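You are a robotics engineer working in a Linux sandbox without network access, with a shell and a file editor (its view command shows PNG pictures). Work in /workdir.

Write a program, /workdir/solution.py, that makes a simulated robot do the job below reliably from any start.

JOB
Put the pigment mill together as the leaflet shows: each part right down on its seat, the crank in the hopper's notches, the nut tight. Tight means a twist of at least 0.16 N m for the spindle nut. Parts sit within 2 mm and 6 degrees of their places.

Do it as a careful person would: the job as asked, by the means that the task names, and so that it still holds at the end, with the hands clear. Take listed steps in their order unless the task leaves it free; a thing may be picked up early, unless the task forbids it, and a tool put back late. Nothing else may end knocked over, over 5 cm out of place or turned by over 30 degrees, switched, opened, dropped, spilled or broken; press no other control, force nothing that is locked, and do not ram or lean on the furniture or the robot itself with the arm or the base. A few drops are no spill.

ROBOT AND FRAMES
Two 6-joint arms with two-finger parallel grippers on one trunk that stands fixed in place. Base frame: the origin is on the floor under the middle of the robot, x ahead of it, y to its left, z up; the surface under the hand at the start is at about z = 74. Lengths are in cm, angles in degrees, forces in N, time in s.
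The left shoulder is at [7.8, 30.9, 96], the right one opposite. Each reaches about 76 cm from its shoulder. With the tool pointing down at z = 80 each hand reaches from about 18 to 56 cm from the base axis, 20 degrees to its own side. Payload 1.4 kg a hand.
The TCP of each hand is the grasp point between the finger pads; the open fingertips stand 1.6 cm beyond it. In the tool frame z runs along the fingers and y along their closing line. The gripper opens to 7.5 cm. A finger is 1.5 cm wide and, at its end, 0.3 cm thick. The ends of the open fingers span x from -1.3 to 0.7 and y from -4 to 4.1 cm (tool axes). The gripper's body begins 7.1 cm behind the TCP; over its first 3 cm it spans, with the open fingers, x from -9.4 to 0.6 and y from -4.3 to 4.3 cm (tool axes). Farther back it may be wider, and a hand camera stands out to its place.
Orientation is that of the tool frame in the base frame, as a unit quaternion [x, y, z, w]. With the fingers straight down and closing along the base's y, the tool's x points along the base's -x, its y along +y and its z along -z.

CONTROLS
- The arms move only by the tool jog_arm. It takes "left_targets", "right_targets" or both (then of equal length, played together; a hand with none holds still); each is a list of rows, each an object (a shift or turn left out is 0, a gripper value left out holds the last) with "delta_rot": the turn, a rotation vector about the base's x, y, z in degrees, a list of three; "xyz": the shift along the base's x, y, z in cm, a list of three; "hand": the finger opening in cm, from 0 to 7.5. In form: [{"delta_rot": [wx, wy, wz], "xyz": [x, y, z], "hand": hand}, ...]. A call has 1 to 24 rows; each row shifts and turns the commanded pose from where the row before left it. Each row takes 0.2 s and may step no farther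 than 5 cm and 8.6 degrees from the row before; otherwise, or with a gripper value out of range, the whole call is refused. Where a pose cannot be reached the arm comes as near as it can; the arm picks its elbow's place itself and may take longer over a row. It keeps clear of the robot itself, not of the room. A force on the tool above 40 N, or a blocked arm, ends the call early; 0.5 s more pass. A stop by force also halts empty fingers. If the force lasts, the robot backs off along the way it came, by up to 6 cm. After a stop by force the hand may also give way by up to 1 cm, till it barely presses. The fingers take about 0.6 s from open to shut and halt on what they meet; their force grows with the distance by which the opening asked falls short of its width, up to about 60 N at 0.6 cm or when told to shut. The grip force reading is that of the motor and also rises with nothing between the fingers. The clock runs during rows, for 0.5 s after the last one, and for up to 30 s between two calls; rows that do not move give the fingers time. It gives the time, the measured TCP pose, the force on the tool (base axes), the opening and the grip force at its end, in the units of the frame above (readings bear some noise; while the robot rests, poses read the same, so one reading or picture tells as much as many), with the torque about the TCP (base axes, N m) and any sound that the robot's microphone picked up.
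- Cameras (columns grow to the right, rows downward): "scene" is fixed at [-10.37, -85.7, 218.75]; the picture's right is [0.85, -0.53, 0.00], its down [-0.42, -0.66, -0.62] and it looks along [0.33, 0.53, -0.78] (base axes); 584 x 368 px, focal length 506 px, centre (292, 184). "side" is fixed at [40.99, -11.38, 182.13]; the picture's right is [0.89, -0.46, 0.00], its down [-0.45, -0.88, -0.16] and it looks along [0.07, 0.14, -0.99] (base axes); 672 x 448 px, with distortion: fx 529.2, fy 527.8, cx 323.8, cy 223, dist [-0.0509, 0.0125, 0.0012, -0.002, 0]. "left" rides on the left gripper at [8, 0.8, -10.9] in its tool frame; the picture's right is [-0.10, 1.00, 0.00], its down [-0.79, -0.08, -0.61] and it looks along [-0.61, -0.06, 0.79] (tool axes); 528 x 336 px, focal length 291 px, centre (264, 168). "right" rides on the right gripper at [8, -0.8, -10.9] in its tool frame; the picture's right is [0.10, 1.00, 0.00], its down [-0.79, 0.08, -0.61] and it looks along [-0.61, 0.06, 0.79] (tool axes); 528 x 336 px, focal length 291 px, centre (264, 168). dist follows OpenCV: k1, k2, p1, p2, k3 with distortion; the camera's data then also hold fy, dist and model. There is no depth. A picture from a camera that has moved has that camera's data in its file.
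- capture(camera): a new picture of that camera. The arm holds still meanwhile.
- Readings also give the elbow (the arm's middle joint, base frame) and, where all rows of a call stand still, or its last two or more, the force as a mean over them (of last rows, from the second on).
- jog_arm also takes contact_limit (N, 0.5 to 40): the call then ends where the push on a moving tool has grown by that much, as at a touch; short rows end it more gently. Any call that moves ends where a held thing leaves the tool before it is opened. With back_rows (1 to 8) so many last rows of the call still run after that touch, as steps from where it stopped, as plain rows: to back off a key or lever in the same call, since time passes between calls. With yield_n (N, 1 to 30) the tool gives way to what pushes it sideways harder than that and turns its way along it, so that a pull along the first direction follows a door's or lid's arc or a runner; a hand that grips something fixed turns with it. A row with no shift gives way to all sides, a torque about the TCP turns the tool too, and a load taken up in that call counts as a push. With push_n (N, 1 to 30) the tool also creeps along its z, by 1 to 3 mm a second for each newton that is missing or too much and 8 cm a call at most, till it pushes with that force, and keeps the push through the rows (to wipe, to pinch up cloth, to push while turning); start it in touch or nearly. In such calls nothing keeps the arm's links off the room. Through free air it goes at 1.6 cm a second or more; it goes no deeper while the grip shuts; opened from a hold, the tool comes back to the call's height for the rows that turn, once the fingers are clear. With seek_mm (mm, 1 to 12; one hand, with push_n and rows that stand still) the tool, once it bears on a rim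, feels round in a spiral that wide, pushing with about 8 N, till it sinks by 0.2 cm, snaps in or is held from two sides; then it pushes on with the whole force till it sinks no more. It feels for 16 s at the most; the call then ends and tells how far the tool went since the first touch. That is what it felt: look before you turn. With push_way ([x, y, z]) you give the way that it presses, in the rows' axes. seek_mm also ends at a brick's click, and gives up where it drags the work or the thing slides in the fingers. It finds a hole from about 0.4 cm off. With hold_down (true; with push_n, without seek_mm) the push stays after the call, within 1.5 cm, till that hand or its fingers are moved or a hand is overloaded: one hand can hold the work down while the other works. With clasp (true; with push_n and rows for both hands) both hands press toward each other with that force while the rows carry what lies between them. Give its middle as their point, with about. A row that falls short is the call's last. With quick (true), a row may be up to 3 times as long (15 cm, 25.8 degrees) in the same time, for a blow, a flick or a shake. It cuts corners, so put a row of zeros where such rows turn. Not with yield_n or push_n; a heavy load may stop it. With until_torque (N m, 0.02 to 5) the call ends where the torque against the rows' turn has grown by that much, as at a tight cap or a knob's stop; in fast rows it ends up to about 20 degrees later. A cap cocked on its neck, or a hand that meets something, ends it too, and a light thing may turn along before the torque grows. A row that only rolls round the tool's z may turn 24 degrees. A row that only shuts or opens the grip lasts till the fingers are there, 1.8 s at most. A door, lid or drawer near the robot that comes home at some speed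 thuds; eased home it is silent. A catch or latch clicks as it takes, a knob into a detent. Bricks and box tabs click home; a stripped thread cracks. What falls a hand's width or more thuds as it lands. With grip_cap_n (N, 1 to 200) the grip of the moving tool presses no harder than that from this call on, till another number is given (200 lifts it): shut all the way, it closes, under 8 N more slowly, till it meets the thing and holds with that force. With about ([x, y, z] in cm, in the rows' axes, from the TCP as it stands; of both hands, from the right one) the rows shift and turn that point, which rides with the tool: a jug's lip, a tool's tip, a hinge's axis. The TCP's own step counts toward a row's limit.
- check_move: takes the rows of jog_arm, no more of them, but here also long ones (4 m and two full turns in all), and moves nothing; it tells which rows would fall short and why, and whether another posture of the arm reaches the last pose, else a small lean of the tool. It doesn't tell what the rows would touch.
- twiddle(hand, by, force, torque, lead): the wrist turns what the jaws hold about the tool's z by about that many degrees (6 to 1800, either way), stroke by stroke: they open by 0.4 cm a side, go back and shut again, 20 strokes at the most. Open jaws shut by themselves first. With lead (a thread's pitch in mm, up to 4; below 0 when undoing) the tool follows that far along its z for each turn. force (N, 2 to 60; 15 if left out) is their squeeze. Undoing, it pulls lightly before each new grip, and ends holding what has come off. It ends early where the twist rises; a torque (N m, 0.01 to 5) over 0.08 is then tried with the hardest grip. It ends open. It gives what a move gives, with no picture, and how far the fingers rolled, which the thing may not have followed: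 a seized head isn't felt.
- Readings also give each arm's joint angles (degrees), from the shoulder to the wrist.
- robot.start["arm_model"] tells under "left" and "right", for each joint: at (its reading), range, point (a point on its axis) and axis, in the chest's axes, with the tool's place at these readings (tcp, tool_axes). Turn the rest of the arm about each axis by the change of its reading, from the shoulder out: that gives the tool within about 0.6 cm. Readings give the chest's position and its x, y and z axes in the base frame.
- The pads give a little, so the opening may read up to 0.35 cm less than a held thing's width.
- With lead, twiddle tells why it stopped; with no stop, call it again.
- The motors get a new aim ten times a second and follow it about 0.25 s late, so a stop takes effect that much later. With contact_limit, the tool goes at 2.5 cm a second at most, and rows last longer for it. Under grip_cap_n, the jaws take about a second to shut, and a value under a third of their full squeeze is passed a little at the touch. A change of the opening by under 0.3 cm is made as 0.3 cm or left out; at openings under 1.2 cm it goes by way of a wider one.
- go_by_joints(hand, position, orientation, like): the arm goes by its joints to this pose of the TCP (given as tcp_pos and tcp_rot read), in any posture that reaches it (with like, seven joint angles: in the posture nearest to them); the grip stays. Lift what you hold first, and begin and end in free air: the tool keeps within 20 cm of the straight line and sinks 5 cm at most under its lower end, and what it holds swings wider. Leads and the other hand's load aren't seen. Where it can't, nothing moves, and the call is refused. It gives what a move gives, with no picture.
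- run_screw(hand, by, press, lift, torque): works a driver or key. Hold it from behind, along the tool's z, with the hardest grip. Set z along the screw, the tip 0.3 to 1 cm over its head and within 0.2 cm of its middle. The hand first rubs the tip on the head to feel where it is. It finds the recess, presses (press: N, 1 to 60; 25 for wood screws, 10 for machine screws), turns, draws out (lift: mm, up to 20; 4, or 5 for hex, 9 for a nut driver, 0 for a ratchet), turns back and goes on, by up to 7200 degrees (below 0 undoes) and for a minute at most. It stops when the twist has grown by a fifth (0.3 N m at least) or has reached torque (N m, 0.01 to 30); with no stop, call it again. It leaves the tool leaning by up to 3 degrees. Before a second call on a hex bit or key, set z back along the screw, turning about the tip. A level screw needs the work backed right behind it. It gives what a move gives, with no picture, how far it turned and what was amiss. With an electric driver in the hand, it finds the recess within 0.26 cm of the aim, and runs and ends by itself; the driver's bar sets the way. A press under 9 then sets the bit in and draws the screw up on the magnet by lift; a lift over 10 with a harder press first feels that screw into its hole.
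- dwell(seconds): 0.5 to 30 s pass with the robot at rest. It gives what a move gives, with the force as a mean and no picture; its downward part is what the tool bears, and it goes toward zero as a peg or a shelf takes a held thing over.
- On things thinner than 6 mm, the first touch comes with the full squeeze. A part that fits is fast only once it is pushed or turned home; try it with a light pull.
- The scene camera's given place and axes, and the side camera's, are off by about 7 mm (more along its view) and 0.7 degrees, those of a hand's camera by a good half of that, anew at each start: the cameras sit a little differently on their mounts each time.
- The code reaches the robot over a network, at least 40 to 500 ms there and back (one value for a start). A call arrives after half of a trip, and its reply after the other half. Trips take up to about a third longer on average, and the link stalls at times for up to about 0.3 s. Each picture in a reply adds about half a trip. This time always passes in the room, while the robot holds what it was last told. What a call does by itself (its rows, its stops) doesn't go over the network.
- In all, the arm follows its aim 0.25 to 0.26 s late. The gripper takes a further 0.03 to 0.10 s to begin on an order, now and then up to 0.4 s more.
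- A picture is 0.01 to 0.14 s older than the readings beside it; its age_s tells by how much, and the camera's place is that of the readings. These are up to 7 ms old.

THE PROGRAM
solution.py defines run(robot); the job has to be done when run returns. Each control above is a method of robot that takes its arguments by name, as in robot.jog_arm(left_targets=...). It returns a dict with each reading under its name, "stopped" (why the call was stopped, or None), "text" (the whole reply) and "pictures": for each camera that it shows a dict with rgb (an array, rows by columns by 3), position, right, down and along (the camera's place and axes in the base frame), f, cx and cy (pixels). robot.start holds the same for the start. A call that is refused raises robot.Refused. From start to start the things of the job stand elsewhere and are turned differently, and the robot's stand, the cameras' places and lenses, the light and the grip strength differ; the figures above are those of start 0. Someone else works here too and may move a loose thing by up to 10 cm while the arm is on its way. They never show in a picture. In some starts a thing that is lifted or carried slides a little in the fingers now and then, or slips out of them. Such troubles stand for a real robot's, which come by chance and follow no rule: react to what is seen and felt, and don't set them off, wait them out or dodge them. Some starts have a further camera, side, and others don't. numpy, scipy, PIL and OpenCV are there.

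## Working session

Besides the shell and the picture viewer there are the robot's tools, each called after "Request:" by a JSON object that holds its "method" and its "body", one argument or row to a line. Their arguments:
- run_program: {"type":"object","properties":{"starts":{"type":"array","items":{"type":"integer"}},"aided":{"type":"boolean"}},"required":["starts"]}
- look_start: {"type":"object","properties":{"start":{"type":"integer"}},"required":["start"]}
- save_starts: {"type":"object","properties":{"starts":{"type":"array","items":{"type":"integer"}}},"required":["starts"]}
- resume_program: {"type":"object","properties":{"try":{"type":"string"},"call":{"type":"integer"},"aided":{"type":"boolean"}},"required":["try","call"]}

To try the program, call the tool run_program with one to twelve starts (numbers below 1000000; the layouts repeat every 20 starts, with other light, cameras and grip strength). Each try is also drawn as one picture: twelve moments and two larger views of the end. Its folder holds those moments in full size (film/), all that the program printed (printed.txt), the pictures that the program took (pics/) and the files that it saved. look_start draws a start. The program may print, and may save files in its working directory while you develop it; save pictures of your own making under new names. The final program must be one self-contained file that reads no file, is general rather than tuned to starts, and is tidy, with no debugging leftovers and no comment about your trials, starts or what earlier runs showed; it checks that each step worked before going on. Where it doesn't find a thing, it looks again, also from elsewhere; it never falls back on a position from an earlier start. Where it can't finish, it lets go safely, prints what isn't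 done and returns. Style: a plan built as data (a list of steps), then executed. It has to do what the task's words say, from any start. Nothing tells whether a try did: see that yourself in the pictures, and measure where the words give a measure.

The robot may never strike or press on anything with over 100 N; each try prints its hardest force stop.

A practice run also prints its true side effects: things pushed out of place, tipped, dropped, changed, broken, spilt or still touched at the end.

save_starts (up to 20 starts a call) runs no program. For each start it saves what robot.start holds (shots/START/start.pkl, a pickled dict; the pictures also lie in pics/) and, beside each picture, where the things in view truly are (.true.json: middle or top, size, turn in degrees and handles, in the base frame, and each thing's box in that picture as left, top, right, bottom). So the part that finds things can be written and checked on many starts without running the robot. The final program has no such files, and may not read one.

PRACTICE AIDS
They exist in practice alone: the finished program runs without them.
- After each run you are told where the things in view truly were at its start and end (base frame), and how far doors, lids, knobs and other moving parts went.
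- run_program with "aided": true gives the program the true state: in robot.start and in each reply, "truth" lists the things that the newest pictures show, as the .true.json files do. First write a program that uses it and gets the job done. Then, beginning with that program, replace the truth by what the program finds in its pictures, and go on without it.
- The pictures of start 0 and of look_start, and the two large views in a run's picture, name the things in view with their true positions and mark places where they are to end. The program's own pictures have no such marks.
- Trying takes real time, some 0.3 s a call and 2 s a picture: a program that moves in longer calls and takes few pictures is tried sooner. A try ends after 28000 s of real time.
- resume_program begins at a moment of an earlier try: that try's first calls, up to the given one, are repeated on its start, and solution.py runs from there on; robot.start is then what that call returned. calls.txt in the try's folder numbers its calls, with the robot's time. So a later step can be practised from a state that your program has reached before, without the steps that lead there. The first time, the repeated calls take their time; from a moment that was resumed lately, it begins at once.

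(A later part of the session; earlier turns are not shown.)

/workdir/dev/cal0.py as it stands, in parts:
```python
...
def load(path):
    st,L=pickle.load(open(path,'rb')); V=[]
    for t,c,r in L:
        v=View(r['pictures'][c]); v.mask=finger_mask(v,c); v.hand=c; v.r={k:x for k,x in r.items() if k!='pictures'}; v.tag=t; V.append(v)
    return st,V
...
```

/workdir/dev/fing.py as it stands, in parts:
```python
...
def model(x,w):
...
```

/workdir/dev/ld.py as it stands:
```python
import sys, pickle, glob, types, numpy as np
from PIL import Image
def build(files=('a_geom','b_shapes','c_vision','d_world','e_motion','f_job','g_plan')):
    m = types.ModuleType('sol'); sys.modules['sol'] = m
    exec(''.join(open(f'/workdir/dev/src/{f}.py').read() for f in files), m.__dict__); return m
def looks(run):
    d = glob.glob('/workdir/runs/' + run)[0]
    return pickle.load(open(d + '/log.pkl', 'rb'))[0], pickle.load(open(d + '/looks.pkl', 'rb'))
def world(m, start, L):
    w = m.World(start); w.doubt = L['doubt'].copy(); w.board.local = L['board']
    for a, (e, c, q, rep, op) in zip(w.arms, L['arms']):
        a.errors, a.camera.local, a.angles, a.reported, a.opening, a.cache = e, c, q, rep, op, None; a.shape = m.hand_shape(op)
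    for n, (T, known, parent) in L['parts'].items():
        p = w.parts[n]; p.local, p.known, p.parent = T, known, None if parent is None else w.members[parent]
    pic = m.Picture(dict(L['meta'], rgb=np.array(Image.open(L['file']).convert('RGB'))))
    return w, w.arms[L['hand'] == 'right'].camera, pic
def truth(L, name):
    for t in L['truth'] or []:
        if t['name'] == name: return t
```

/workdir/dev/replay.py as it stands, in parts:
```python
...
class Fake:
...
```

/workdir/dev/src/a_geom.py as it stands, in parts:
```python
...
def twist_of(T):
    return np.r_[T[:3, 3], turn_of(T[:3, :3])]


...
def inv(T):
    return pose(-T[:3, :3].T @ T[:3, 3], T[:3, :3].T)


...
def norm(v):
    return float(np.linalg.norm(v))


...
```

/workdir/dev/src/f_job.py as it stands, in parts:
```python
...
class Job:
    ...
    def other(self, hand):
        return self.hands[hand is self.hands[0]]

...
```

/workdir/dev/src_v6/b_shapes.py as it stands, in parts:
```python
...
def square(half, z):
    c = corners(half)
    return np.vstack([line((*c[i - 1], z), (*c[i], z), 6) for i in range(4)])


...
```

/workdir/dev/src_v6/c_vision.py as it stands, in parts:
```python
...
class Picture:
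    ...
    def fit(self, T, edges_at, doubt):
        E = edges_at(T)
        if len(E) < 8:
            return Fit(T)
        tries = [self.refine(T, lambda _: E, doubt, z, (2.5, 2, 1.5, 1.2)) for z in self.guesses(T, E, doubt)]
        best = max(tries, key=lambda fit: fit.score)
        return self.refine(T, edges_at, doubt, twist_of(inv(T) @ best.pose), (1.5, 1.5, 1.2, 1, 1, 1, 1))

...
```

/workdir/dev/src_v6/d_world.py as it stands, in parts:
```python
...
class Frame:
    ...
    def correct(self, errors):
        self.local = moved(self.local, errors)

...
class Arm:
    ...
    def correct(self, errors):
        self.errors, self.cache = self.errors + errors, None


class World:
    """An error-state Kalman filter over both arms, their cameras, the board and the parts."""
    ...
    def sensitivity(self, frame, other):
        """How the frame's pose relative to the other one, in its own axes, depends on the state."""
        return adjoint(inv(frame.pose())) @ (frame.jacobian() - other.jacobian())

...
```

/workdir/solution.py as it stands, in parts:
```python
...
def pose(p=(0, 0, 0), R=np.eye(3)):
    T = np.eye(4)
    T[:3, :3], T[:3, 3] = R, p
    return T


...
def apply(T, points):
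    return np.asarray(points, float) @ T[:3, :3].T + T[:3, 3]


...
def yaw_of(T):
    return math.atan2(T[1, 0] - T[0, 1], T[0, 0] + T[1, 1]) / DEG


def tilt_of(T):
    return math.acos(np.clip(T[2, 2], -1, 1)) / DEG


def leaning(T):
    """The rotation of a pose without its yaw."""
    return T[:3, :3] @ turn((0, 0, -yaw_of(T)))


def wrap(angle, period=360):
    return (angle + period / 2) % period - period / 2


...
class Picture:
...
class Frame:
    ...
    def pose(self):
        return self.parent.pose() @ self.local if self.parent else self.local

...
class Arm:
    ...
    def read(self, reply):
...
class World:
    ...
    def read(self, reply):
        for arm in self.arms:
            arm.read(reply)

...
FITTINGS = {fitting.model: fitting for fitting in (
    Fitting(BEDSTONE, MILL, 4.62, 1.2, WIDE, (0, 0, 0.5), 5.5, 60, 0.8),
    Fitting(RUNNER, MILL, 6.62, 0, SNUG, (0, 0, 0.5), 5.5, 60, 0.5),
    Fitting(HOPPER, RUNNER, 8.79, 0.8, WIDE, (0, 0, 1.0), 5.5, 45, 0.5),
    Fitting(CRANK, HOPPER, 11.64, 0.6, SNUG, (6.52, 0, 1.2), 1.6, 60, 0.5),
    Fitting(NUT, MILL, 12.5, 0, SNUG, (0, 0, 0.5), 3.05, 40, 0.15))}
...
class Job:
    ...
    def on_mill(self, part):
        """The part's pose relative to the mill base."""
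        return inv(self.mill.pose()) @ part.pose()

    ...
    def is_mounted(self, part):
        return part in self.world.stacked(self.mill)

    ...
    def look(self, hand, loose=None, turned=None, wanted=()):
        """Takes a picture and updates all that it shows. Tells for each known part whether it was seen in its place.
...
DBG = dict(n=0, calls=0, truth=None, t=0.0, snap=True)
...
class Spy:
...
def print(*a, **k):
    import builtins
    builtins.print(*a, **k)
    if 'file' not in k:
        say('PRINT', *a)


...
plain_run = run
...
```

```bash
cd /workdir/dev; cat > events.py <<'E'
"""events.py RUN... : replays a run through its own solution.py and records what was done to the filter."""
import sys, os, pickle, glob, importlib.util, tempfile, numpy as np
from replay import Fake, Done
def main(d):
    os.chdir(tempfile.mkdtemp())
    spec = importlib.util.spec_from_file_location('sol', d + '/solution.py'); m = importlib.util.module_from_spec(spec); sys.modules['sol'] = m; spec.loader.exec_module(m)
    m.DBG['snap'] = False; m.say = lambda *a: None; m.save_state = lambda *a: None
    robot = Fake(d); out = []; depth = [0]; J = []
    def ref(x):
        if isinstance(x, m.Part): return ('part', x.name)
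        if isinstance(x, m.Arm): return ('arm', x.name)
        if isinstance(x, m.Hand): return ('hand', x.name)
        if isinstance(x, m.Frame): return ('board', None)
        if isinstance(x, m.Fitting): return ('fitting', x.model.name)
        if isinstance(x, m.World): return ('world', None)
        if isinstance(x, m.Job): return ('job', None)
        if isinstance(x, list): return ('list', [ref(y) for y in x])
        if isinstance(x, dict): return ('val', {k: v for k, v in x.items() if k != 'pictures'})
        return ('val', x)
    def hook(cls, name):
        f = getattr(cls, name)
        def g(self, *a, **k):
            top = depth[0] == 0 and J
            depth[0] += 1
            if name == 'look': known = {n: p.known for n, p in self.world.parts.items()}
            try: r = f(self, *a, **k)
            finally: depth[0] -= 1
            if top or (name == 'read' and J):
                e = dict(name=name, self=ref(self), a=[ref(x) for x in a], k={n: ref(x) for n, x in k.items()}, call=robot.i)
                if name == 'look':
                    e.update(file=robot.file, meta=robot.L[robot.i - 1][2]['pictures'][a[0].name], truth=m.DBG['truth'], known=known, worker=self.worker and self.worker.name,
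                             tag='/'.join(sys._getframe(i).f_code.co_name for i in range(1, 7)), seen={p.name: v for p, v in r.items()})
                out.append(e)
            return r
        setattr(cls, name, g)
    for cls, name in ((m.World, 'read'), (m.World, 'centre'), (m.Job, 'look'), (m.Job, 'mount'), (m.Job, 'forget'), (m.Frame, 'loosen'), (m.Frame, 'hand_over'), (m.Frame, 'correct'), (m.Arm, 'forget_play')):
        hook(cls, name)
    init = m.Job.__init__
    def init2(self, r): init(self, r); J.append(self)
    m.Job.__init__ = init2
    try: m.plain_run(m.Spy(robot))
    except Done: pass
    pickle.dump(out, open(d + '/events.pkl', 'wb')); print(d, len(out), robot.i, len(robot.L), flush=True)
if __name__ == '__main__':
    for r in sys.argv[1:]:
        for d in sorted(glob.glob('/workdir/runs/' + r)):
            try: main(d)
            except AssertionError as e: print(d, 'diverged', e)
E
cat > shadow.py <<'E'
"""shadow.py NAME PATCHFILE RUN... : runs the present vision code on recorded events; saves the errors."""
import sys, pickle, glob, numpy as np, types
from PIL import Image
from ld import build
m = build()
exec(open(sys.argv[2]).read(), m.__dict__)
MID = {'copper hopper': (0, 0, 1.7), 'bedstone': (0, 0, 1.0), 'runner stone': (0, 0, 1.5), 'spindle nut': (0, 0, .75), 'crank': (0.53, 0, 2.0)}
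def main(d):
    start = pickle.load(open(d + '/log.pkl', 'rb'))[0]
    job = m.Job(types.SimpleNamespace(start=start)); w = job.world; out = []
    def de(r):
        k, v = r
        if k == 'part': return w.parts[v]
        if k == 'arm': return w.arms[v == 'right']
        if k == 'hand': return job.hands[v == 'right']
        if k == 'fitting': return m.FITTINGS[w.parts[v].model]
        if k == 'list': return [de(x) for x in v]
        return {'board': w.board, 'world': w, 'job': job, 'val': v}[k]
    for e in pickle.load(open(d + '/events.pkl', 'rb')):
        a, k = [de(x) for x in e['a']], {n: de(x) for n, x in e['k'].items()}
        if e['name'] != 'look':
            getattr(de(e['self']), e['name'])(*a, **k); continue
        pic = m.Picture(dict(e['meta'], rgb=np.array(Image.open(e['file']).convert('RGB'))))
        a[0].picture = lambda: pic
        job.worker = e['worker'] and job.hands[e['worker'] == 'right']
        for n, v in e['known'].items():
            if not v: w.parts[n].known = False
        if hasattr(m, 'shadow_look'): seen = m.shadow_look(job, e, *a, **k)
        else: seen = job.look(*a, **k)
        T = {t['name']: t for t in e['truth'] or []}; rec = dict(call=e['call'], tag=e['tag'], hand=a[0].name, worker=e['worker'], old=e['seen'], seen={p.name: v for p, v in seen.items()}, parts={})
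        if 'mill base' in T and job.mill.known:
            tm, M = T['mill base'], job.mill.pose()
            for n, mid in MID.items():
                p = w.parts[n]
                if p.known and n in T:
                    est = m.leaning(M).T @ (m.apply(p.pose(), mid) - M[:3, 3]); tr = np.array(T[n]['centre']) - np.array([*tm['centre'][:2], 75.3])
                    rec['parts'][n] = dict(err=est - tr, h=tr[2] - mid[2], far=np.hypot(*tr[:2]), held=isinstance(p.parent, m.Arm), mounted=job.is_mounted(p), tilt=(m.tilt_of(job.on_mill(p)), T[n]['tilt']),
                                           yaw=m.wrap(m.yaw_of(job.on_mill(p)) - T[n]['yaw'] + tm['yaw'], 90))
        out.append(rec)
    pickle.dump(out, open(d + f'/shadow_{sys.argv[1]}.pkl', 'wb'))
for r in sys.argv[3:]:
    for d in sorted(glob.glob('/workdir/runs/' + r)): main(d)
E
cat > shrep.py <<'E'
import sys,glob,pickle,numpy as np,collections
np.set_printoptions(suppress=True, precision=2, linewidth=220)
for v in sys.argv[1:]:
    G=collections.defaultdict(list); flips=collections.Counter(); fs=sorted(glob.glob(f'/workdir/runs/*/shadow_{v}.pkl'))
    for f in fs:
        for r in pickle.load(open(f,'rb')):
            for n,s in r['seen'].items():
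                if n in r['old'] and r['old'][n]!=s: flips[n[:4],r['old'][n],s]+=1
            for n,p in r['parts'].items():
                if p['held'] and 'confirm' in r['tag'] and r['hand']!=r['worker']: G[n,'held '+('high' if p['h']>15 else 'tip' if p['h']>13.7 else 'low')].append(p)
                elif p['mounted'] and r['seen'].get(n): G[n,'mounted'+(' regrip' if 'regrip' in r['tag'] and n=='spindle nut' else '')].append(p)
    print('==',v,len(fs),dict(flips))
    for k in sorted(G):
        E=np.array([p['err'] for p in G[k]]); Y=np.array([p['yaw'] for p in G[k]]); Tl=np.array([p['tilt'][0]-p['tilt'][1] for p in G[k]]); xy=np.hypot(E[:,0],E[:,1])
        print('%-14s %-15s %4d'%(*k,len(E)),'mean',E.mean(0),'sd',E.std(0),'xy50/95/max',np.percentile(xy,(50,95,100)),'z95',np.percentile(abs(E[:,2]),95).round(2),'yaw95',np.percentile(abs(Y),95).round(1) if 'nut' not in k[0] else '','tilt95',np.percentile(abs(Tl),95).round(1))
E
export OMP_NUM_THREADS=1 OPENBLAS_NUM_THREADS=1; (time python3 events.py '018_start5[1-6]' '019_start22') > r1.log 2>&1 & (time python3 events.py '018_start5[7-9]' '018_start6*' '018_start45' '019_start40') > r2.log 2>&1; wait; grep -v Trouble r1.log r2.log | cut -c1-150
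```

```text
r1.log:The mill is put together.
r1.log:/workdir/runs/018_start51 764 688 688
r1.log:The mill is put together.
r1.log:/workdir/runs/018_start52 785 710 710
r1.log:Stopped: gave up on the copper hopper. Not done: seat the hopper on the runner's square; lay the crank in the hopper's notches; screw the nut o
r1.log:While withdrawing: the left hand was stopped: stopped in row 2 (left hand): the force on the tool passed its limit at 40 N (the readings are fr
r1.log:/workdir/runs/018_start53 478 428 428
r1.log:The mill is put together.
r1.log:/workdir/runs/018_start54 772 698 698
r1.log:The mill is put together.
r1.log:/workdir/runs/018_start55 779 702 702
r1.log:The mill is put together.
r1.log:/workdir/runs/018_start56 771 697 697
r1.log:Traceback (most recent call last):
r1.log:  File "/workdir/dev/events.py", line 47, in <module>
r1.log:    try: main(d)
r1.log:         ~~~~^^^
r1.log:  File "/workdir/dev/events.py", line 41, in main
r1.log:    try: m.plain_run(m.Spy(robot))
r1.log:         ~~~~~~~~~~~^^^^^^^^^^^^^^
r1.log:  File "/workdir/runs/019_start22/solution.py", line 1524, in run
r1.log:    action(job, *arguments)
r1.log:    ~~~~~~^^^^^^^^^^^^^^^^^
r1.log:  File "/workdir/runs/019_start22/solution.py", line 1721, in action
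r1.log:    step[1](job, *a)
r1.log:    ~~~~~~~^^^^^^^^^
r1.log:  File "/workdir/runs/019_start22/solution.py", line 1444, in stack
r1.log:    self.persevere(fitting, attempt)
r1.log:    ~~~~~~~~~~~~~~^^^^^^^^^^^^^^^^^^
r1.log:  File "/workdir/runs/019_start22/solution.py", line 1351, in persevere
r1.log:    return action()
r1.log:  File "/workdir/runs/019_start22/solution.py", line 1437, in attempt
r1.log:    yaw = self.carry(fitting)
r1.log:  File "/workdir/runs/019_start22/solution.py", line 1293, in carry
r1.log:    self.thread_on(hand, fitting, yaw)
r1.log:    ~~~~~~~~~~~~~~^^^^^^^^^^^^^^^^^^^^
r1.log:  File "/workdir/runs/019_start22/solution.py", line 1774, in s_thread
r1.log:    if fitting.model.name not in ST['back'] and RNG[0].random() < 0.12:
r1.log:                                                ^^^^^^^^^^^^^
r1.log:AttributeError: 'NoneType' object has no attribute 'random'
r1.log:
r1.log:real	8m14.648s
r1.log:user	8m6.866s
r1.log:sys	0m2.264s
r2.log:The mill is put together.
r2.log:/workdir/runs/018_start57 777 700 700
r2.log:The mill is put together.
r2.log:/workdir/runs/018_start58 795 719 719
r2.log:The mill is put together.
r2.log:/workdir/runs/018_start59 790 709 709
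r2.log:The mill is put together.
r2.log:/workdir/runs/018_start60 792 712 712
r2.log:The mill is put together.
r2.log:/workdir/runs/018_start61 866 785 785
r2.log:The mill is put together.
r2.log:/workdir/runs/018_start45 782 706 706
r2.log:Traceback (most recent call last):
r2.log:  File "/workdir/dev/events.py", line 47, in <module>
r2.log:    try: main(d)
r2.log:         ~~~~^^^
r2.log:  File "/workdir/dev/events.py", line 41, in main
r2.log:    try: m.plain_run(m.Spy(robot))
r2.log:         ~~~~~~~~~~~^^^^^^^^^^^^^^
r2.log:  File "/workdir/runs/019_start40/solution.py", line 1524, in run
r2.log:    action(job, *arguments)
r2.log:    ~~~~~~^^^^^^^^^^^^^^^^^
r2.log:  File "/workdir/runs/019_start40/solution.py", line 1721, in action
r2.log:    step[1](job, *a)
r2.log:    ~~~~~~~^^^^^^^^^
r2.log:  File "/workdir/runs/019_start40/solution.py", line 1444, in stack
r2.log:    self.persevere(fitting, attempt)
r2.log:    ~~~~~~~~~~~~~~^^^^^^^^^^^^^^^^^^
r2.log:  File "/workdir/runs/019_start40/solution.py", line 1351, in persevere
r2.log:    return action()
r2.log:  File "/workdir/runs/019_start40/solution.py", line 1437, in attempt
r2.log:    yaw = self.carry(fitting)
r2.log:  File "/workdir/runs/019_start40/solution.py", line 1293, in carry
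r2.log:    self.thread_on(hand, fitting, yaw)
r2.log:    ~~~~~~~~~~~~~~^^^^^^^^^^^^^^^^^^^^
r2.log:  File "/workdir/runs/019_start40/solution.py", line 1774, in s_thread
r2.log:    if fitting.model.name not in ST['back'] and RNG[0].random() < 0.12:
r2.log:                                                ^^^^^^^^^^^^^
r2.log:AttributeError: 'NoneType' object has no attribute 'random'
r2.log:
r2.log:real	9m18.433s
r2.log:user	9m11.154s
r2.log:sys	0m2.220s
```

```bash
cd /workdir/dev; mkdir -p var; echo "" > var/v0.py; cat > var/depth.py <<'E'
KD = 0.002
def absorb(self, thing, camera, fit, error=World.FINE):
    C = np.diag(np.square(error))
    if not isinstance(camera, Part) and DEPTH_FOR(thing):
        ray = thing.shape.middle - inv(fit.pose)[:3, 3]
        v = KD * norm(ray) * ray / thing.shape.radius
        C[:3, :3] += np.outer(v, v)
    damping = np.linalg.inv(np.eye(6) + fit.information @ C)
    information, pull, total = damping @ fit.information, damping @ fit.pull, np.zeros(len(self.doubt))
    for _ in range(3):
        H = self.sensitivity(thing, camera)
        gain = self.doubt @ H.T @ np.linalg.inv(np.eye(6) + information @ H @ self.doubt @ H.T)
        miss = twist_of(inv(thing.pose()) @ camera.pose() @ fit.pose)
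        step = gain @ (pull + information @ (miss + H @ total)) - total
        total += step
        for member in self.members:
            member.correct(step[member.slots])
    self.doubt -= gain @ information @ H @ self.doubt
    self.doubt = (self.doubt + self.doubt.T) / 2
World.absorb = absorb
DEPTH_FOR = lambda thing: isinstance(thing, Part)
E
cat > var/noyield.py <<'E'
def shadow_look(job, e, hand, loose=None, *a, **k):
    if loose is not None and loose.parent is job.other(hand).arm and SAW.get(loose):
        loose = None
    seen = job.look(hand, loose, *a, **k)
    SAW.clear(); SAW.update(seen)
    return seen
SAW = {}
E
cp var/depth.py var/v1.py; cat var/depth.py var/noyield.py > var/v2.py; cp var/noyield.py var/v3.py
export OMP_NUM_THREADS=1 OPENBLAS_NUM_THREADS=1
(for v in v0 v1; do python3 shadow.py $v var/$v.py '018_*'; done) > r1.log 2>&1 &
(for v in v2 v3; do python3 shadow.py $v var/$v.py '018_*'; done) > r2.log 2>&1; wait; cat r1.log r2.log; python3 shrep.py v0 v1 v2 v3
```

```text
Still running in the background as job /tmp/bash_jobs.1000/293b5dfff4e0 (pid 7946).
```

```bash
cat /tmp/bash_jobs.1000/293b5dfff4e0/stdout | cut -c1-200
```

```text
== v0 12 {}
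bedstone       held high         12 mean [-0.07 -0.12  0.06] sd [0.08 0.17 0.05] xy50/95/max [0.06 0.41 0.44] z95 0.15 yaw95 0.8 tilt95 0.5
bedstone       held low          36 mean [-0.01 -0.02  0.02] sd [0.05 0.06 0.05] xy50/95/max [0.06 0.14 0.27] z95 0.1 yaw95 1.5 tilt95 0.6
bedstone       held tip          15 mean [-0.02 -0.03  0.04] sd [0.04 0.06 0.05] xy50/95/max [0.06 0.19 0.19] z95 0.12 yaw95 1.2 tilt95 0.5
bedstone       mounted          672 mean [-0.03 -0.    0.03] sd [0.05 0.04 0.01] xy50/95/max [0.07 0.11 0.14] z95 0.04 yaw95 1.2 tilt95 0.2
copper hopper  held high         12 mean [-0.16 -0.23  0.04] sd [0.09 0.16 0.06] xy50/95/max [0.36 0.45 0.48] z95 0.13 yaw95 1.8 tilt95 0.9
copper hopper  held low          52 mean [ 0.    0.06 -0.05] sd [0.08 0.13 0.08] xy50/95/max [0.08 0.35 0.41] z95 0.2 yaw95 2.3 tilt95 1.1
copper hopper  held tip          18 mean [-0.07 -0.1   0.02] sd [0.04 0.1  0.06] xy50/95/max [0.1  0.3  0.32] z95 0.14 yaw95 1.3 tilt95 0.7
copper hopper  mounted          711 mean [-0.02  0.01 -0.02] sd [0.06 0.04 0.01] xy50/95/max [0.06 0.13 0.2 ] z95 0.05 yaw95 1.4 tilt95 0.3
crank          held high         11 mean [-0.11  0.05  0.04] sd [0.05 0.11 0.03] xy50/95/max [0.11 0.3  0.44] z95 0.08 yaw95 1.1 tilt95 0.9
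crank          held low          33 mean [-0.04  0.01  0.03] sd [0.08 0.03 0.03] xy50/95/max [0.08 0.14 0.15] z95 0.08 yaw95 1.2 tilt95 1.3
crank          held tip          16 mean [-0.1   0.01  0.04] sd [0.04 0.04 0.03] xy50/95/max [0.12 0.16 0.18] z95 0.07 yaw95 1.4 tilt95 0.9
crank          mounted          557 mean [-0.03 -0.03  0.05] sd [0.05 0.05 0.01] xy50/95/max [0.08 0.13 0.16] z95 0.06 yaw95 1.1 tilt95 0.6
runner stone   held high         12 mean [-0.06  0.18  0.03] sd [0.06 0.16 0.07] xy50/95/max [0.1  0.51 0.55] z95 0.14 yaw95 0.6 tilt95 1.4
runner stone   held low          36 mean [-0.06  0.11  0.04] sd [0.06 0.1  0.08] xy50/95/max [0.08 0.36 0.4 ] z95 0.2 yaw95 1.2 tilt95 0.6
runner stone   held tip          23 mean [-0.06  0.12  0.02] sd [0.06 0.15 0.06] xy50/95/max [0.08 0.42 0.51] z95 0.14 yaw95 0.9 tilt95 0.7
runner stone   mounted          930 mean [-0.02  0.    0.01] sd [0.05 0.04 0.01] xy50/95/max [0.06 0.1  0.18] z95 0.02 yaw95 1.7 tilt95 0.1
spindle nut    held high         11 mean [-0.05  0.14  0.02] sd [0.07 0.14 0.05] xy50/95/max [0.16 0.35 0.38] z95 0.1 yaw95  tilt95 0.4
spindle nut    held low          11 mean [ 0.01 -0.01 -0.03] sd [0.02 0.03 0.03] xy50/95/max [0.02 0.07 0.09] z95 0.07 yaw95  tilt95 0.5
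spindle nut    held tip          24 mean [-0.01  0.04  0.  ] sd [0.07 0.12 0.05] xy50/95/max [0.08 0.31 0.38] z95 0.07 yaw95  tilt95 0.9
spindle nut    mounted           86 mean [-0.03 -0.02  0.02] sd [0.01 0.02 0.05] xy50/95/max [0.04 0.07 0.08] z95 0.09 yaw95  tilt95 0.3
spindle nut    mounted regrip   341 mean [-0.03 -0.02  0.02] sd [0.01 0.02 0.03] xy50/95/max [0.04 0.07 0.09] z95 0.07 yaw95  tilt95 0.3
== v1 12 {('cran', True, None): 1, ('beds', True, False): 3, ('copp', True, None): 2, ('copp', None, True): 1, ('runn', True, False): 1, ('spin', False, None): 1, ('cran', None, True): 1, ('beds', Tru
bedstone       held high         12 mean [-0.03 -0.04  0.05] sd [0.06 0.11 0.04] xy50/95/max [0.07 0.29 0.31] z95 0.11 yaw95 0.9 tilt95 0.5
bedstone       held low          36 mean [-0.01 -0.    0.01] sd [0.04 0.04 0.03] xy50/95/max [0.05 0.08 0.15] z95 0.07 yaw95 1.4 tilt95 0.6
bedstone       held tip          15 mean [-0.01 -0.    0.02] sd [0.04 0.03 0.03] xy50/95/max [0.05 0.08 0.08] z95 0.07 yaw95 1.2 tilt95 0.4
bedstone       mounted          669 mean [-0.03 -0.    0.02] sd [0.05 0.04 0.01] xy50/95/max [0.07 0.11 0.14] z95 0.04 yaw95 1.4 tilt95 0.2
copper hopper  held high         12 mean [-0.09 -0.1   0.01] sd [0.06 0.13 0.06] xy50/95/max [0.09 0.41 0.43] z95 0.11 yaw95 1.4 tilt95 0.5
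copper hopper  held low          52 mean [-0.01  0.03 -0.04] sd [0.06 0.09 0.05] xy50/95/max [0.07 0.22 0.33] z95 0.15 yaw95 2.0 tilt95 1.0
copper hopper  held tip          18 mean [-0.04 -0.05 -0.  ] sd [0.04 0.06 0.05] xy50/95/max [0.07 0.14 0.23] z95 0.08 yaw95 1.4 tilt95 0.8
copper hopper  mounted          711 mean [-0.02  0.01 -0.02] sd [0.06 0.04 0.01] xy50/95/max [0.06 0.13 0.22] z95 0.04 yaw95 2.1 tilt95 0.3
crank          held high         11 mean [-0.1   0.02  0.03] sd [0.04 0.08 0.03] xy50/95/max [0.09 0.23 0.31] z95 0.09 yaw95 1.1 tilt95 0.9
crank          held low          33 mean [-0.04  0.01  0.03] sd [0.07 0.03 0.04] xy50/95/max [0.09 0.13 0.15] z95 0.09 yaw95 1.3 tilt95 1.2
crank          held tip          16 mean [-0.1   0.    0.03] sd [0.05 0.04 0.04] xy50/95/max [0.12 0.17 0.17] z95 0.09 yaw95 1.4 tilt95 0.9
crank          mounted          557 mean [-0.03 -0.03  0.04] sd [0.05 0.05 0.01] xy50/95/max [0.08 0.12 0.16] z95 0.06 yaw95 1.2 tilt95 0.6
runner stone   held high         12 mean [-0.04  0.12  0.03] sd [0.04 0.09 0.05] xy50/95/max [0.13 0.29 0.32] z95 0.12 yaw95 0.5 tilt95 1.1
runner stone   held low          36 mean [-0.03  0.05  0.01] sd [0.04 0.05 0.04] xy50/95/max [0.05 0.16 0.21] z95 0.09 yaw95 1.2 tilt95 0.6
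runner stone   held tip          23 mean [-0.04  0.06  0.01] sd [0.04 0.09 0.06] xy50/95/max [0.06 0.23 0.26] z95 0.12 yaw95 0.9 tilt95 0.6
runner stone   mounted          929 mean [-0.02  0.   -0.  ] sd [0.05 0.04 0.01] xy50/95/max [0.06 0.1  0.18] z95 0.01 yaw95 1.4 tilt95 0.2
spindle nut    held high         11 mean [ 0.04 -0.02 -0.02] sd [0.05 0.05 0.03] xy50/95/max [0.06 0.12 0.14] z95 0.06 yaw95  tilt95 0.6
spindle nut    held low          11 mean [ 0.02  0.   -0.03] sd [0.04 0.06 0.01] xy50/95/max [0.02 0.16 0.16] z95 0.05 yaw95  tilt95 0.5
spindle nut    held tip          24 mean [ 0.03 -0.01 -0.02] sd [0.04 0.04 0.04] xy50/95/max [0.06 0.11 0.14] z95 0.08 yaw95  tilt95 0.9
spindle nut    mounted           87 mean [-0.02  0.01  0.01] sd [0.01 0.01 0.05] xy50/95/max [0.02 0.05 0.06] z95 0.08 yaw95  tilt95 0.3
spindle nut    mounted regrip   341 mean [-0.02  0.    0.  ] sd [0.02 0.01 0.03] xy50/95/max [0.02 0.05 0.05] z95 0.06 yaw95  tilt95 0.3
== v2 12 {('cran', True, None): 1, ('beds', True, False): 3, ('copp', True, None): 2, ('copp', None, True): 1, ('runn', True, False): 3, ('cran', None, True): 1, ('spin', True, None): 1, ('beds', True
bedstone       held high         12 mean [-0.01  0.    0.04] sd [0.04 0.05 0.03] xy50/95/max [0.05 0.1  0.1 ] z95 0.09 yaw95 0.9 tilt95 0.4
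bedstone       held low          36 mean [-0.01 -0.01  0.01] sd [0.04 0.03 0.03] xy50/95/max [0.05 0.08 0.08] z95 0.07 yaw95 1.5 tilt95 0.6
bedstone       held tip          15 mean [-0.01 -0.    0.02] sd [0.04 0.03 0.03] xy50/95/max [0.05 0.08 0.08] z95 0.07 yaw95 1.2 tilt95 0.4
bedstone       mounted          667 mean [-0.03 -0.    0.02] sd [0.05 0.04 0.01] xy50/95/max [0.07 0.11 0.14] z95 0.04 yaw95 1.5 tilt95 0.2
copper hopper  held high         12 mean [-0.04 -0.02 -0.02] sd [0.04 0.03 0.04] xy50/95/max [0.07 0.1  0.1 ] z95 0.08 yaw95 1.5 tilt95 0.5
copper hopper  held low          52 mean [-0.03  0.   -0.02] sd [0.05 0.05 0.04] xy50/95/max [0.06 0.11 0.16] z95 0.08 yaw95 1.9 tilt95 1.0
copper hopper  held tip          18 mean [-0.04 -0.04 -0.01] sd [0.04 0.05 0.05] xy50/95/max [0.07 0.13 0.14] z95 0.07 yaw95 1.4 tilt95 0.8
copper hopper  mounted          711 mean [-0.02  0.01 -0.02] sd [0.06 0.04 0.01] xy50/95/max [0.06 0.14 0.22] z95 0.03 yaw95 1.9 tilt95 0.3
crank          held high         11 mean [-0.09  0.    0.03] sd [0.03 0.03 0.03] xy50/95/max [0.09 0.15 0.16] z95 0.07 yaw95 1.2 tilt95 1.0
crank          held low          33 mean [-0.04  0.01  0.03] sd [0.07 0.03 0.03] xy50/95/max [0.08 0.13 0.15] z95 0.08 yaw95 1.3 tilt95 1.2
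crank          held tip          16 mean [-0.1   0.    0.03] sd [0.05 0.04 0.03] xy50/95/max [0.12 0.17 0.17] z95 0.07 yaw95 1.4 tilt95 0.9
crank          mounted          557 mean [-0.03 -0.03  0.04] sd [0.05 0.05 0.01] xy50/95/max [0.08 0.12 0.16] z95 0.07 yaw95 1.2 tilt95 0.6
runner stone   held high         12 mean [ 0.01  0.04 -0.  ] sd [0.04 0.02 0.03] xy50/95/max [0.06 0.08 0.08] z95 0.06 yaw95 0.6 tilt95 3.6
runner stone   held low          36 mean [-0.02  0.03 -0.01] sd [0.03 0.04 0.04] xy50/95/max [0.05 0.1  0.13] z95 0.09 yaw95 1.2 tilt95 3.9
runner stone   held tip          23 mean [-0.01  0.03 -0.01] sd [0.04 0.04 0.05] xy50/95/max [0.06 0.09 0.12] z95 0.11 yaw95 0.9 tilt95 4.6
runner stone   mounted          929 mean [-0.02  0.   -0.  ] sd [0.05 0.04 0.01] xy50/95/max [0.06 0.1  0.18] z95 0.01 yaw95 1.4 tilt95 0.2
spindle nut    held high         11 mean [ 0.04 -0.03 -0.02] sd [0.05 0.04 0.03] xy50/95/max [0.08 0.12 0.14] z95 0.06 yaw95  tilt95 0.6
spindle nut    held low          11 mean [ 0.01 -0.   -0.03] sd [0.03 0.01 0.02] xy50/95/max [0.01 0.06 0.08] z95 0.05 yaw95  tilt95 0.5
spindle nut    held tip          24 mean [ 0.03 -0.01 -0.02] sd [0.04 0.04 0.04] xy50/95/max [0.05 0.11 0.14] z95 0.08 yaw95  tilt95 0.8
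spindle nut    mounted           87 mean [-0.02  0.01  0.01] sd [0.01 0.01 0.05] xy50/95/max [0.02 0.05 0.05] z95 0.08 yaw95  tilt95 0.3
spindle nut    mounted regrip   341 mean [-0.02  0.    0.  ] sd [0.02 0.01 0.03] xy50/95/max [0.02 0.04 0.05] z95 0.06 yaw95  tilt95 0.3
== v3 12 {('spin', True, None): 2, ('beds', True, False): 1, ('runn', True, False): 1, ('beds', True, None): 4, ('beds', None, True): 3, ('spin', None, True): 1}
bedstone       held high         12 mean [-0.01 -0.02  0.04] sd [0.03 0.05 0.03] xy50/95/max [0.05 0.1  0.1 ] z95 0.08 yaw95 1.0 tilt95 0.5
bedstone       held low          36 mean [-0.   -0.02  0.01] sd [0.04 0.04 0.03] xy50/95/max [0.05 0.08 0.09] z95 0.06 yaw95 1.6 tilt95 0.5
bedstone       held tip          15 mean [-0.01 -0.01  0.02] sd [0.03 0.03 0.03] xy50/95/max [0.05 0.07 0.08] z95 0.08 yaw95 1.4 tilt95 0.4
bedstone       mounted          670 mean [-0.03 -0.    0.03] sd [0.05 0.04 0.01] xy50/95/max [0.07 0.11 0.14] z95 0.04 yaw95 1.4 tilt95 0.2
copper hopper  held high         12 mean [-0.04 -0.03 -0.01] sd [0.03 0.04 0.04] xy50/95/max [0.06 0.11 0.12] z95 0.06 yaw95 1.9 tilt95 0.5
copper hopper  held low          52 mean [-0.03  0.01 -0.01] sd [0.05 0.05 0.03] xy50/95/max [0.07 0.13 0.17] z95 0.06 yaw95 2.2 tilt95 0.9
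copper hopper  held tip          18 mean [-0.04 -0.04 -0.01] sd [0.04 0.03 0.04] xy50/95/max [0.06 0.12 0.12] z95 0.07 yaw95 1.5 tilt95 0.9
copper hopper  mounted          711 mean [-0.01  0.01 -0.02] sd [0.06 0.04 0.01] xy50/95/max [0.06 0.13 0.2 ] z95 0.06 yaw95 1.5 tilt95 0.4
crank          held high         11 mean [-0.09  0.01  0.04] sd [0.04 0.04 0.04] xy50/95/max [0.08 0.15 0.15] z95 0.1 yaw95 1.1 tilt95 0.9
crank          held low          33 mean [-0.03  0.01  0.03] sd [0.08 0.03 0.03] xy50/95/max [0.09 0.14 0.15] z95 0.07 yaw95 1.3 tilt95 1.2
crank          held tip          16 mean [-0.1   0.    0.04] sd [0.05 0.04 0.03] xy50/95/max [0.12 0.16 0.17] z95 0.07 yaw95 1.3 tilt95 0.9
crank          mounted          557 mean [-0.03 -0.03  0.05] sd [0.05 0.05 0.01] xy50/95/max [0.08 0.13 0.16] z95 0.06 yaw95 1.2 tilt95 0.6
runner stone   held high         12 mean [0.   0.06 0.01] sd [0.04 0.02 0.03] xy50/95/max [0.07 0.1  0.1 ] z95 0.06 yaw95 0.7 tilt95 1.6
runner stone   held low          36 mean [-0.02  0.04 -0.01] sd [0.03 0.04 0.03] xy50/95/max [0.06 0.11 0.13] z95 0.05 yaw95 1.2 tilt95 0.6
runner stone   held tip          23 mean [-0.02  0.05 -0.  ] sd [0.04 0.04 0.03] xy50/95/max [0.08 0.12 0.14] z95 0.06 yaw95 0.9 tilt95 1.0
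runner stone   mounted          929 mean [-0.02  0.    0.01] sd [0.05 0.04 0.01] xy50/95/max [0.06 0.1  0.17] z95 0.02 yaw95 1.7 tilt95 0.1
spindle nut    held high         11 mean [ 0.02 -0.04 -0.01] sd [0.05 0.04 0.03] xy50/95/max [0.07 0.12 0.15] z95 0.06 yaw95  tilt95 0.4
spindle nut    held low          11 mean [ 0.01 -0.01 -0.02] sd [0.02 0.01 0.02] xy50/95/max [0.02 0.05 0.06] z95 0.05 yaw95  tilt95 0.6
spindle nut    held tip          24 mean [ 0.02 -0.02 -0.02] sd [0.04 0.04 0.04] xy50/95/max [0.05 0.11 0.13] z95 0.07 yaw95  tilt95 0.9
spindle nut    mounted           86 mean [-0.03 -0.02  0.02] sd [0.01 0.02 0.05] xy50/95/max [0.04 0.07 0.08] z95 0.09 yaw95  tilt95 0.3
spindle nut    mounted regrip   341 mean [-0.03 -0.02  0.01] sd [0.02 0.02 0.03] xy50/95/max [0.04 0.07 0.09] z95 0.07 yaw95  tilt95 0.3
```

```bash
cd /workdir/dev; cat > u1.py <<'E'
import pickle,sys,numpy as np,glob
np.set_printoptions(suppress=True, precision=1, linewidth=220)
for d in sorted(glob.glob('/workdir/runs/01[78]_*')):
    st,L=pickle.load(open(d+'/log.pkl','rb')); out=[]
    for i,(n,kw,r) in enumerate(L):
        if n!='jog_arm' or i<3: continue
        h='left' if 'left_targets' in kw else 'right'; rows=kw[h+'_targets']
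        if rows[0].get('hand',0)>2 and L[i-1][0]=='jog_arm' and L[i-2][0]=='capture' and L[i-1][2][h+'_grip_width']<rows[0]['hand']-1 and 'xyz' in L[i-1][1].get(h+'_targets',[{}])[0]:
            a,b,c=L[i-2][2],L[i-1][2],r
            out.append('F%.0f>%.1f up%.2f drop%s'%(a[h+'_wrist_force'][2],b[h+'_wrist_force'][2],b[h+'_tcp_pos'][2]-a[h+'_tcp_pos'][2],np.array(c[h+'_tcp_pos'])-b[h+'_tcp_pos']))
    print(d[-11:],' | '.join(out))
E
python3 u1.py
```

```text
Traceback (most recent call last):
  File "/workdir/dev/u1.py", line 10, in <module>
    out.append('F%.0f>%.1f up%.2f drop%s'%(a[h+'_wrist_force'][2],b[h+'_wrist_force'][2],b[h+'_tcp_pos'][2]-a[h+'_tcp_pos'][2],np.array(c[h+'_tcp_pos'])-b[h+'_tcp_pos']))
                                           ~^^^^^^^^^^^^^^^^^^
KeyError: 'left_wrist_force'
```

```bash
cd /workdir/dev; sed -i "s/a,b,c=L\[i-2\]\[2\]/a,b,c=[x[2] for x in L[:i-1] if x[0]=='jog_arm'][-1]/" u1.py; python3 u1.py
```

```text
017_start22 F16>3.9 up0.26 drop[ 0. -0.  0.] | F15>3.7 up0.25 drop[0.1 0.1 0.2] | F10>0.1 up0.25 drop[ 0.1 -0.1  0.2] | F8>-3.6 up0.30 drop[0.  0.  0.1]
017_start40 F16>3.8 up0.22 drop[ 0. -0.  0.] | F15>1.9 up0.20 drop[-0. -0.  0.] | F9>2.6 up0.17 drop[ 0.1 -0.1  0.2] | F9>2.9 up0.11 drop[0. 0. 0.]
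017_start41 F18>7.0 up0.24 drop[0.1 0.  0. ] | F14>4.2 up0.28 drop[0.1 0.  0.1] | F8>-0.9 up0.21 drop[-0.1  0.1 -0.1] | F8>-1.5 up0.18 drop[0.2 0.  0.2]
017_start42 F14>4.4 up0.26 drop[0.1 0.1 0. ] | F16>3.1 up0.27 drop[-0.   0.  -0.1] | F9>2.0 up0.18 drop[-0.1  0.  -0. ] | F12>2.4 up0.15 drop[0.1 0.1 0.2]
017_start43 F16>2.6 up0.22 drop[ 0.   0.1 -0. ] | F18>3.2 up0.30 drop[-0.  0.  0.] | F11>3.5 up0.16 drop[ 0.1 -0.1  0.1] | F8>-1.6 up0.28 drop[ 0.  -0.2 -0.1]
017_start44 F13>2.0 up0.24 drop[-0. -0.  0.] | F11>3.2 up0.15 drop[0.1 0.  0. ] | F11>-1.2 up0.25 drop[-0.  0. -0.] | F10>-2.6 up0.25 drop[0.1 0.  0.1]
017_start45 F16>5.3 up0.30 drop[-0.   0.1 -0.1] | F12>0.4 up0.14 drop[ 0.  -0.2  0. ] | F11>2.0 up0.19 drop[-0. -0.  0.] | F8>-3.2 up0.21 drop[0.2 0.  0.3]
017_start46 F17>6.7 up0.19 drop[-0.  -0.1  0.1] | F22>7.1 up0.29 drop[ 0.2 -0.1 -0.2] | F9>0.4 up0.18 drop[ 0.  0. -0.] | F8>0.0 up0.14 drop[0.2 0.1 0.2]
017_start47 F14>2.2 up0.20 drop[-0. -0.  0.] | F18>0.6 up0.27 drop[-0.1  0.1  0. ] | F9>3.5 up0.20 drop[-0. -0. -0.] | F9>3.3 up0.11 drop[ 0.  -0.1  0. ]
017_start48 F16>3.4 up0.23 drop[-0.  0.  0.] | F19>5.8 up0.30 drop[-0.   0.   0.1] | F10>4.9 up0.14 drop[ 0. -0.  0.] | F10>-2.8 up0.24 drop[ 0.  -0.1 -0. ]
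017_start49 F12>5.3 up0.16 drop[ 0.1 -0.   0.1] | F15>2.9 up0.27 drop[0.  0.1 0. ] | F7>0.4 up0.16 drop[-0. -0.  0.] | F11>0.9 up0.14 drop[0.3 0.2 0.4]
017_start50 F16>6.2 up0.23 drop[ 0. -0.  0.] | F14>3.8 up0.28 drop[0.2 0.  0. ] | F10>-0.9 up0.24 drop[0. 0. 0.] | F9>-0.4 up0.11 drop[0.2 0.1 0.2]
018_start45 F14>4.9 up0.23 drop[ 0.  -0.2  0.2] | F15>3.3 up0.24 drop[0.2 0.1 0.2] | F14>3.1 up0.25 drop[ 0. -0.  0.] | F8>3.6 up0.12 drop[ 0.  -0.1  0. ]
018_start51 F13>5.5 up0.21 drop[ 0.  -0.1  0. ] | F12>1.7 up0.24 drop[ 0. -0.  0.] | F11>2.8 up0.21 drop[-0.  0.  0.] | F9>7.6 up0.12 drop[ 0.1  0.  -0. ]
018_start52 F15>2.9 up0.26 drop[-0.  -0.1  0. ] | F14>7.0 up0.15 drop[-0.  0. -0.] | F10>0.6 up0.11 drop[-0. -0.  0.] | F9>-2.8 up0.24 drop[ 0. -0. -0.]
018_start53 F18>5.3 up0.21 drop[ 0.1 -0.1 -0.1] | F15>2.4 up0.27 drop[0.  0.1 0.1]
018_start54 F13>3.6 up0.26 drop[ 0. -0.  0.] | F16>-0.5 up0.28 drop[0.  0.1 0.1] | F8>1.3 up0.24 drop[ 0.  -0.   0.1] | F8>-2.4 up0.20 drop[0.  0.1 0. ]
018_start55 F17>5.4 up0.30 drop[ 0.1  0.1 -0.1] | F22>8.1 up0.24 drop[-0.   0.1  0.1] | F8>1.2 up0.16 drop[-0.1 -0.   0. ] | F9>-1.1 up0.19 drop[ 0. -0.  0.]
018_start56 F14>6.3 up0.18 drop[-0.  -0.1  0.1] | F16>2.0 up0.19 drop[-0.1 -0.1 -0.1] | F10>-3.0 up0.27 drop[ 0.  -0.   0.1] | F10>-2.9 up0.21 drop[ 0.2 -0.   0.2]
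018_start57 F11>0.3 up0.16 drop[-0.   0.1 -0. ] | F18>2.7 up0.25 drop[-0.   0.   0.1] | F11>3.8 up0.14 drop[ 0.1 -0.1  0.1] | F12>1.2 up0.18 drop[ 0. -0.  0.]
018_start58 F16>5.0 up0.23 drop[ 0.1  0.  -0. ] | F14>4.3 up0.21 drop[-0.  0.  0.] | F9>0.9 up0.24 drop[ 0. -0.  0.] | F9>-3.0 up0.24 drop[0.2 0.2 0.3]
018_start59 F14>5.5 up0.16 drop[ 0. -0.  0.] | F17>6.4 up0.30 drop[ 0.2 -0.   0.1] | F7>-1.2 up0.19 drop[ 0.2 -0.   0.2] | F6>-2.5 up0.12 drop[0.1 0.  0.2]
018_start60 F14>3.9 up0.29 drop[0. 0. 0.] | F6>-0.3 up0.13 drop[0.2 0.1 0.2] | F10>0.2 up0.14 drop[0.1 0.1 0.1] | F7>-2.2 up0.11 drop[ 0.1 -0.   0.1]
018_start61 F16>3.8 up0.22 drop[0. 0. 0.] | F15>0.6 up0.27 drop[0. 0. 0.] | F10>-1.1 up0.23 drop[0. 0. 0.] | F8>-4.0 up0.31 drop[0.2 0.1 0.3]
```

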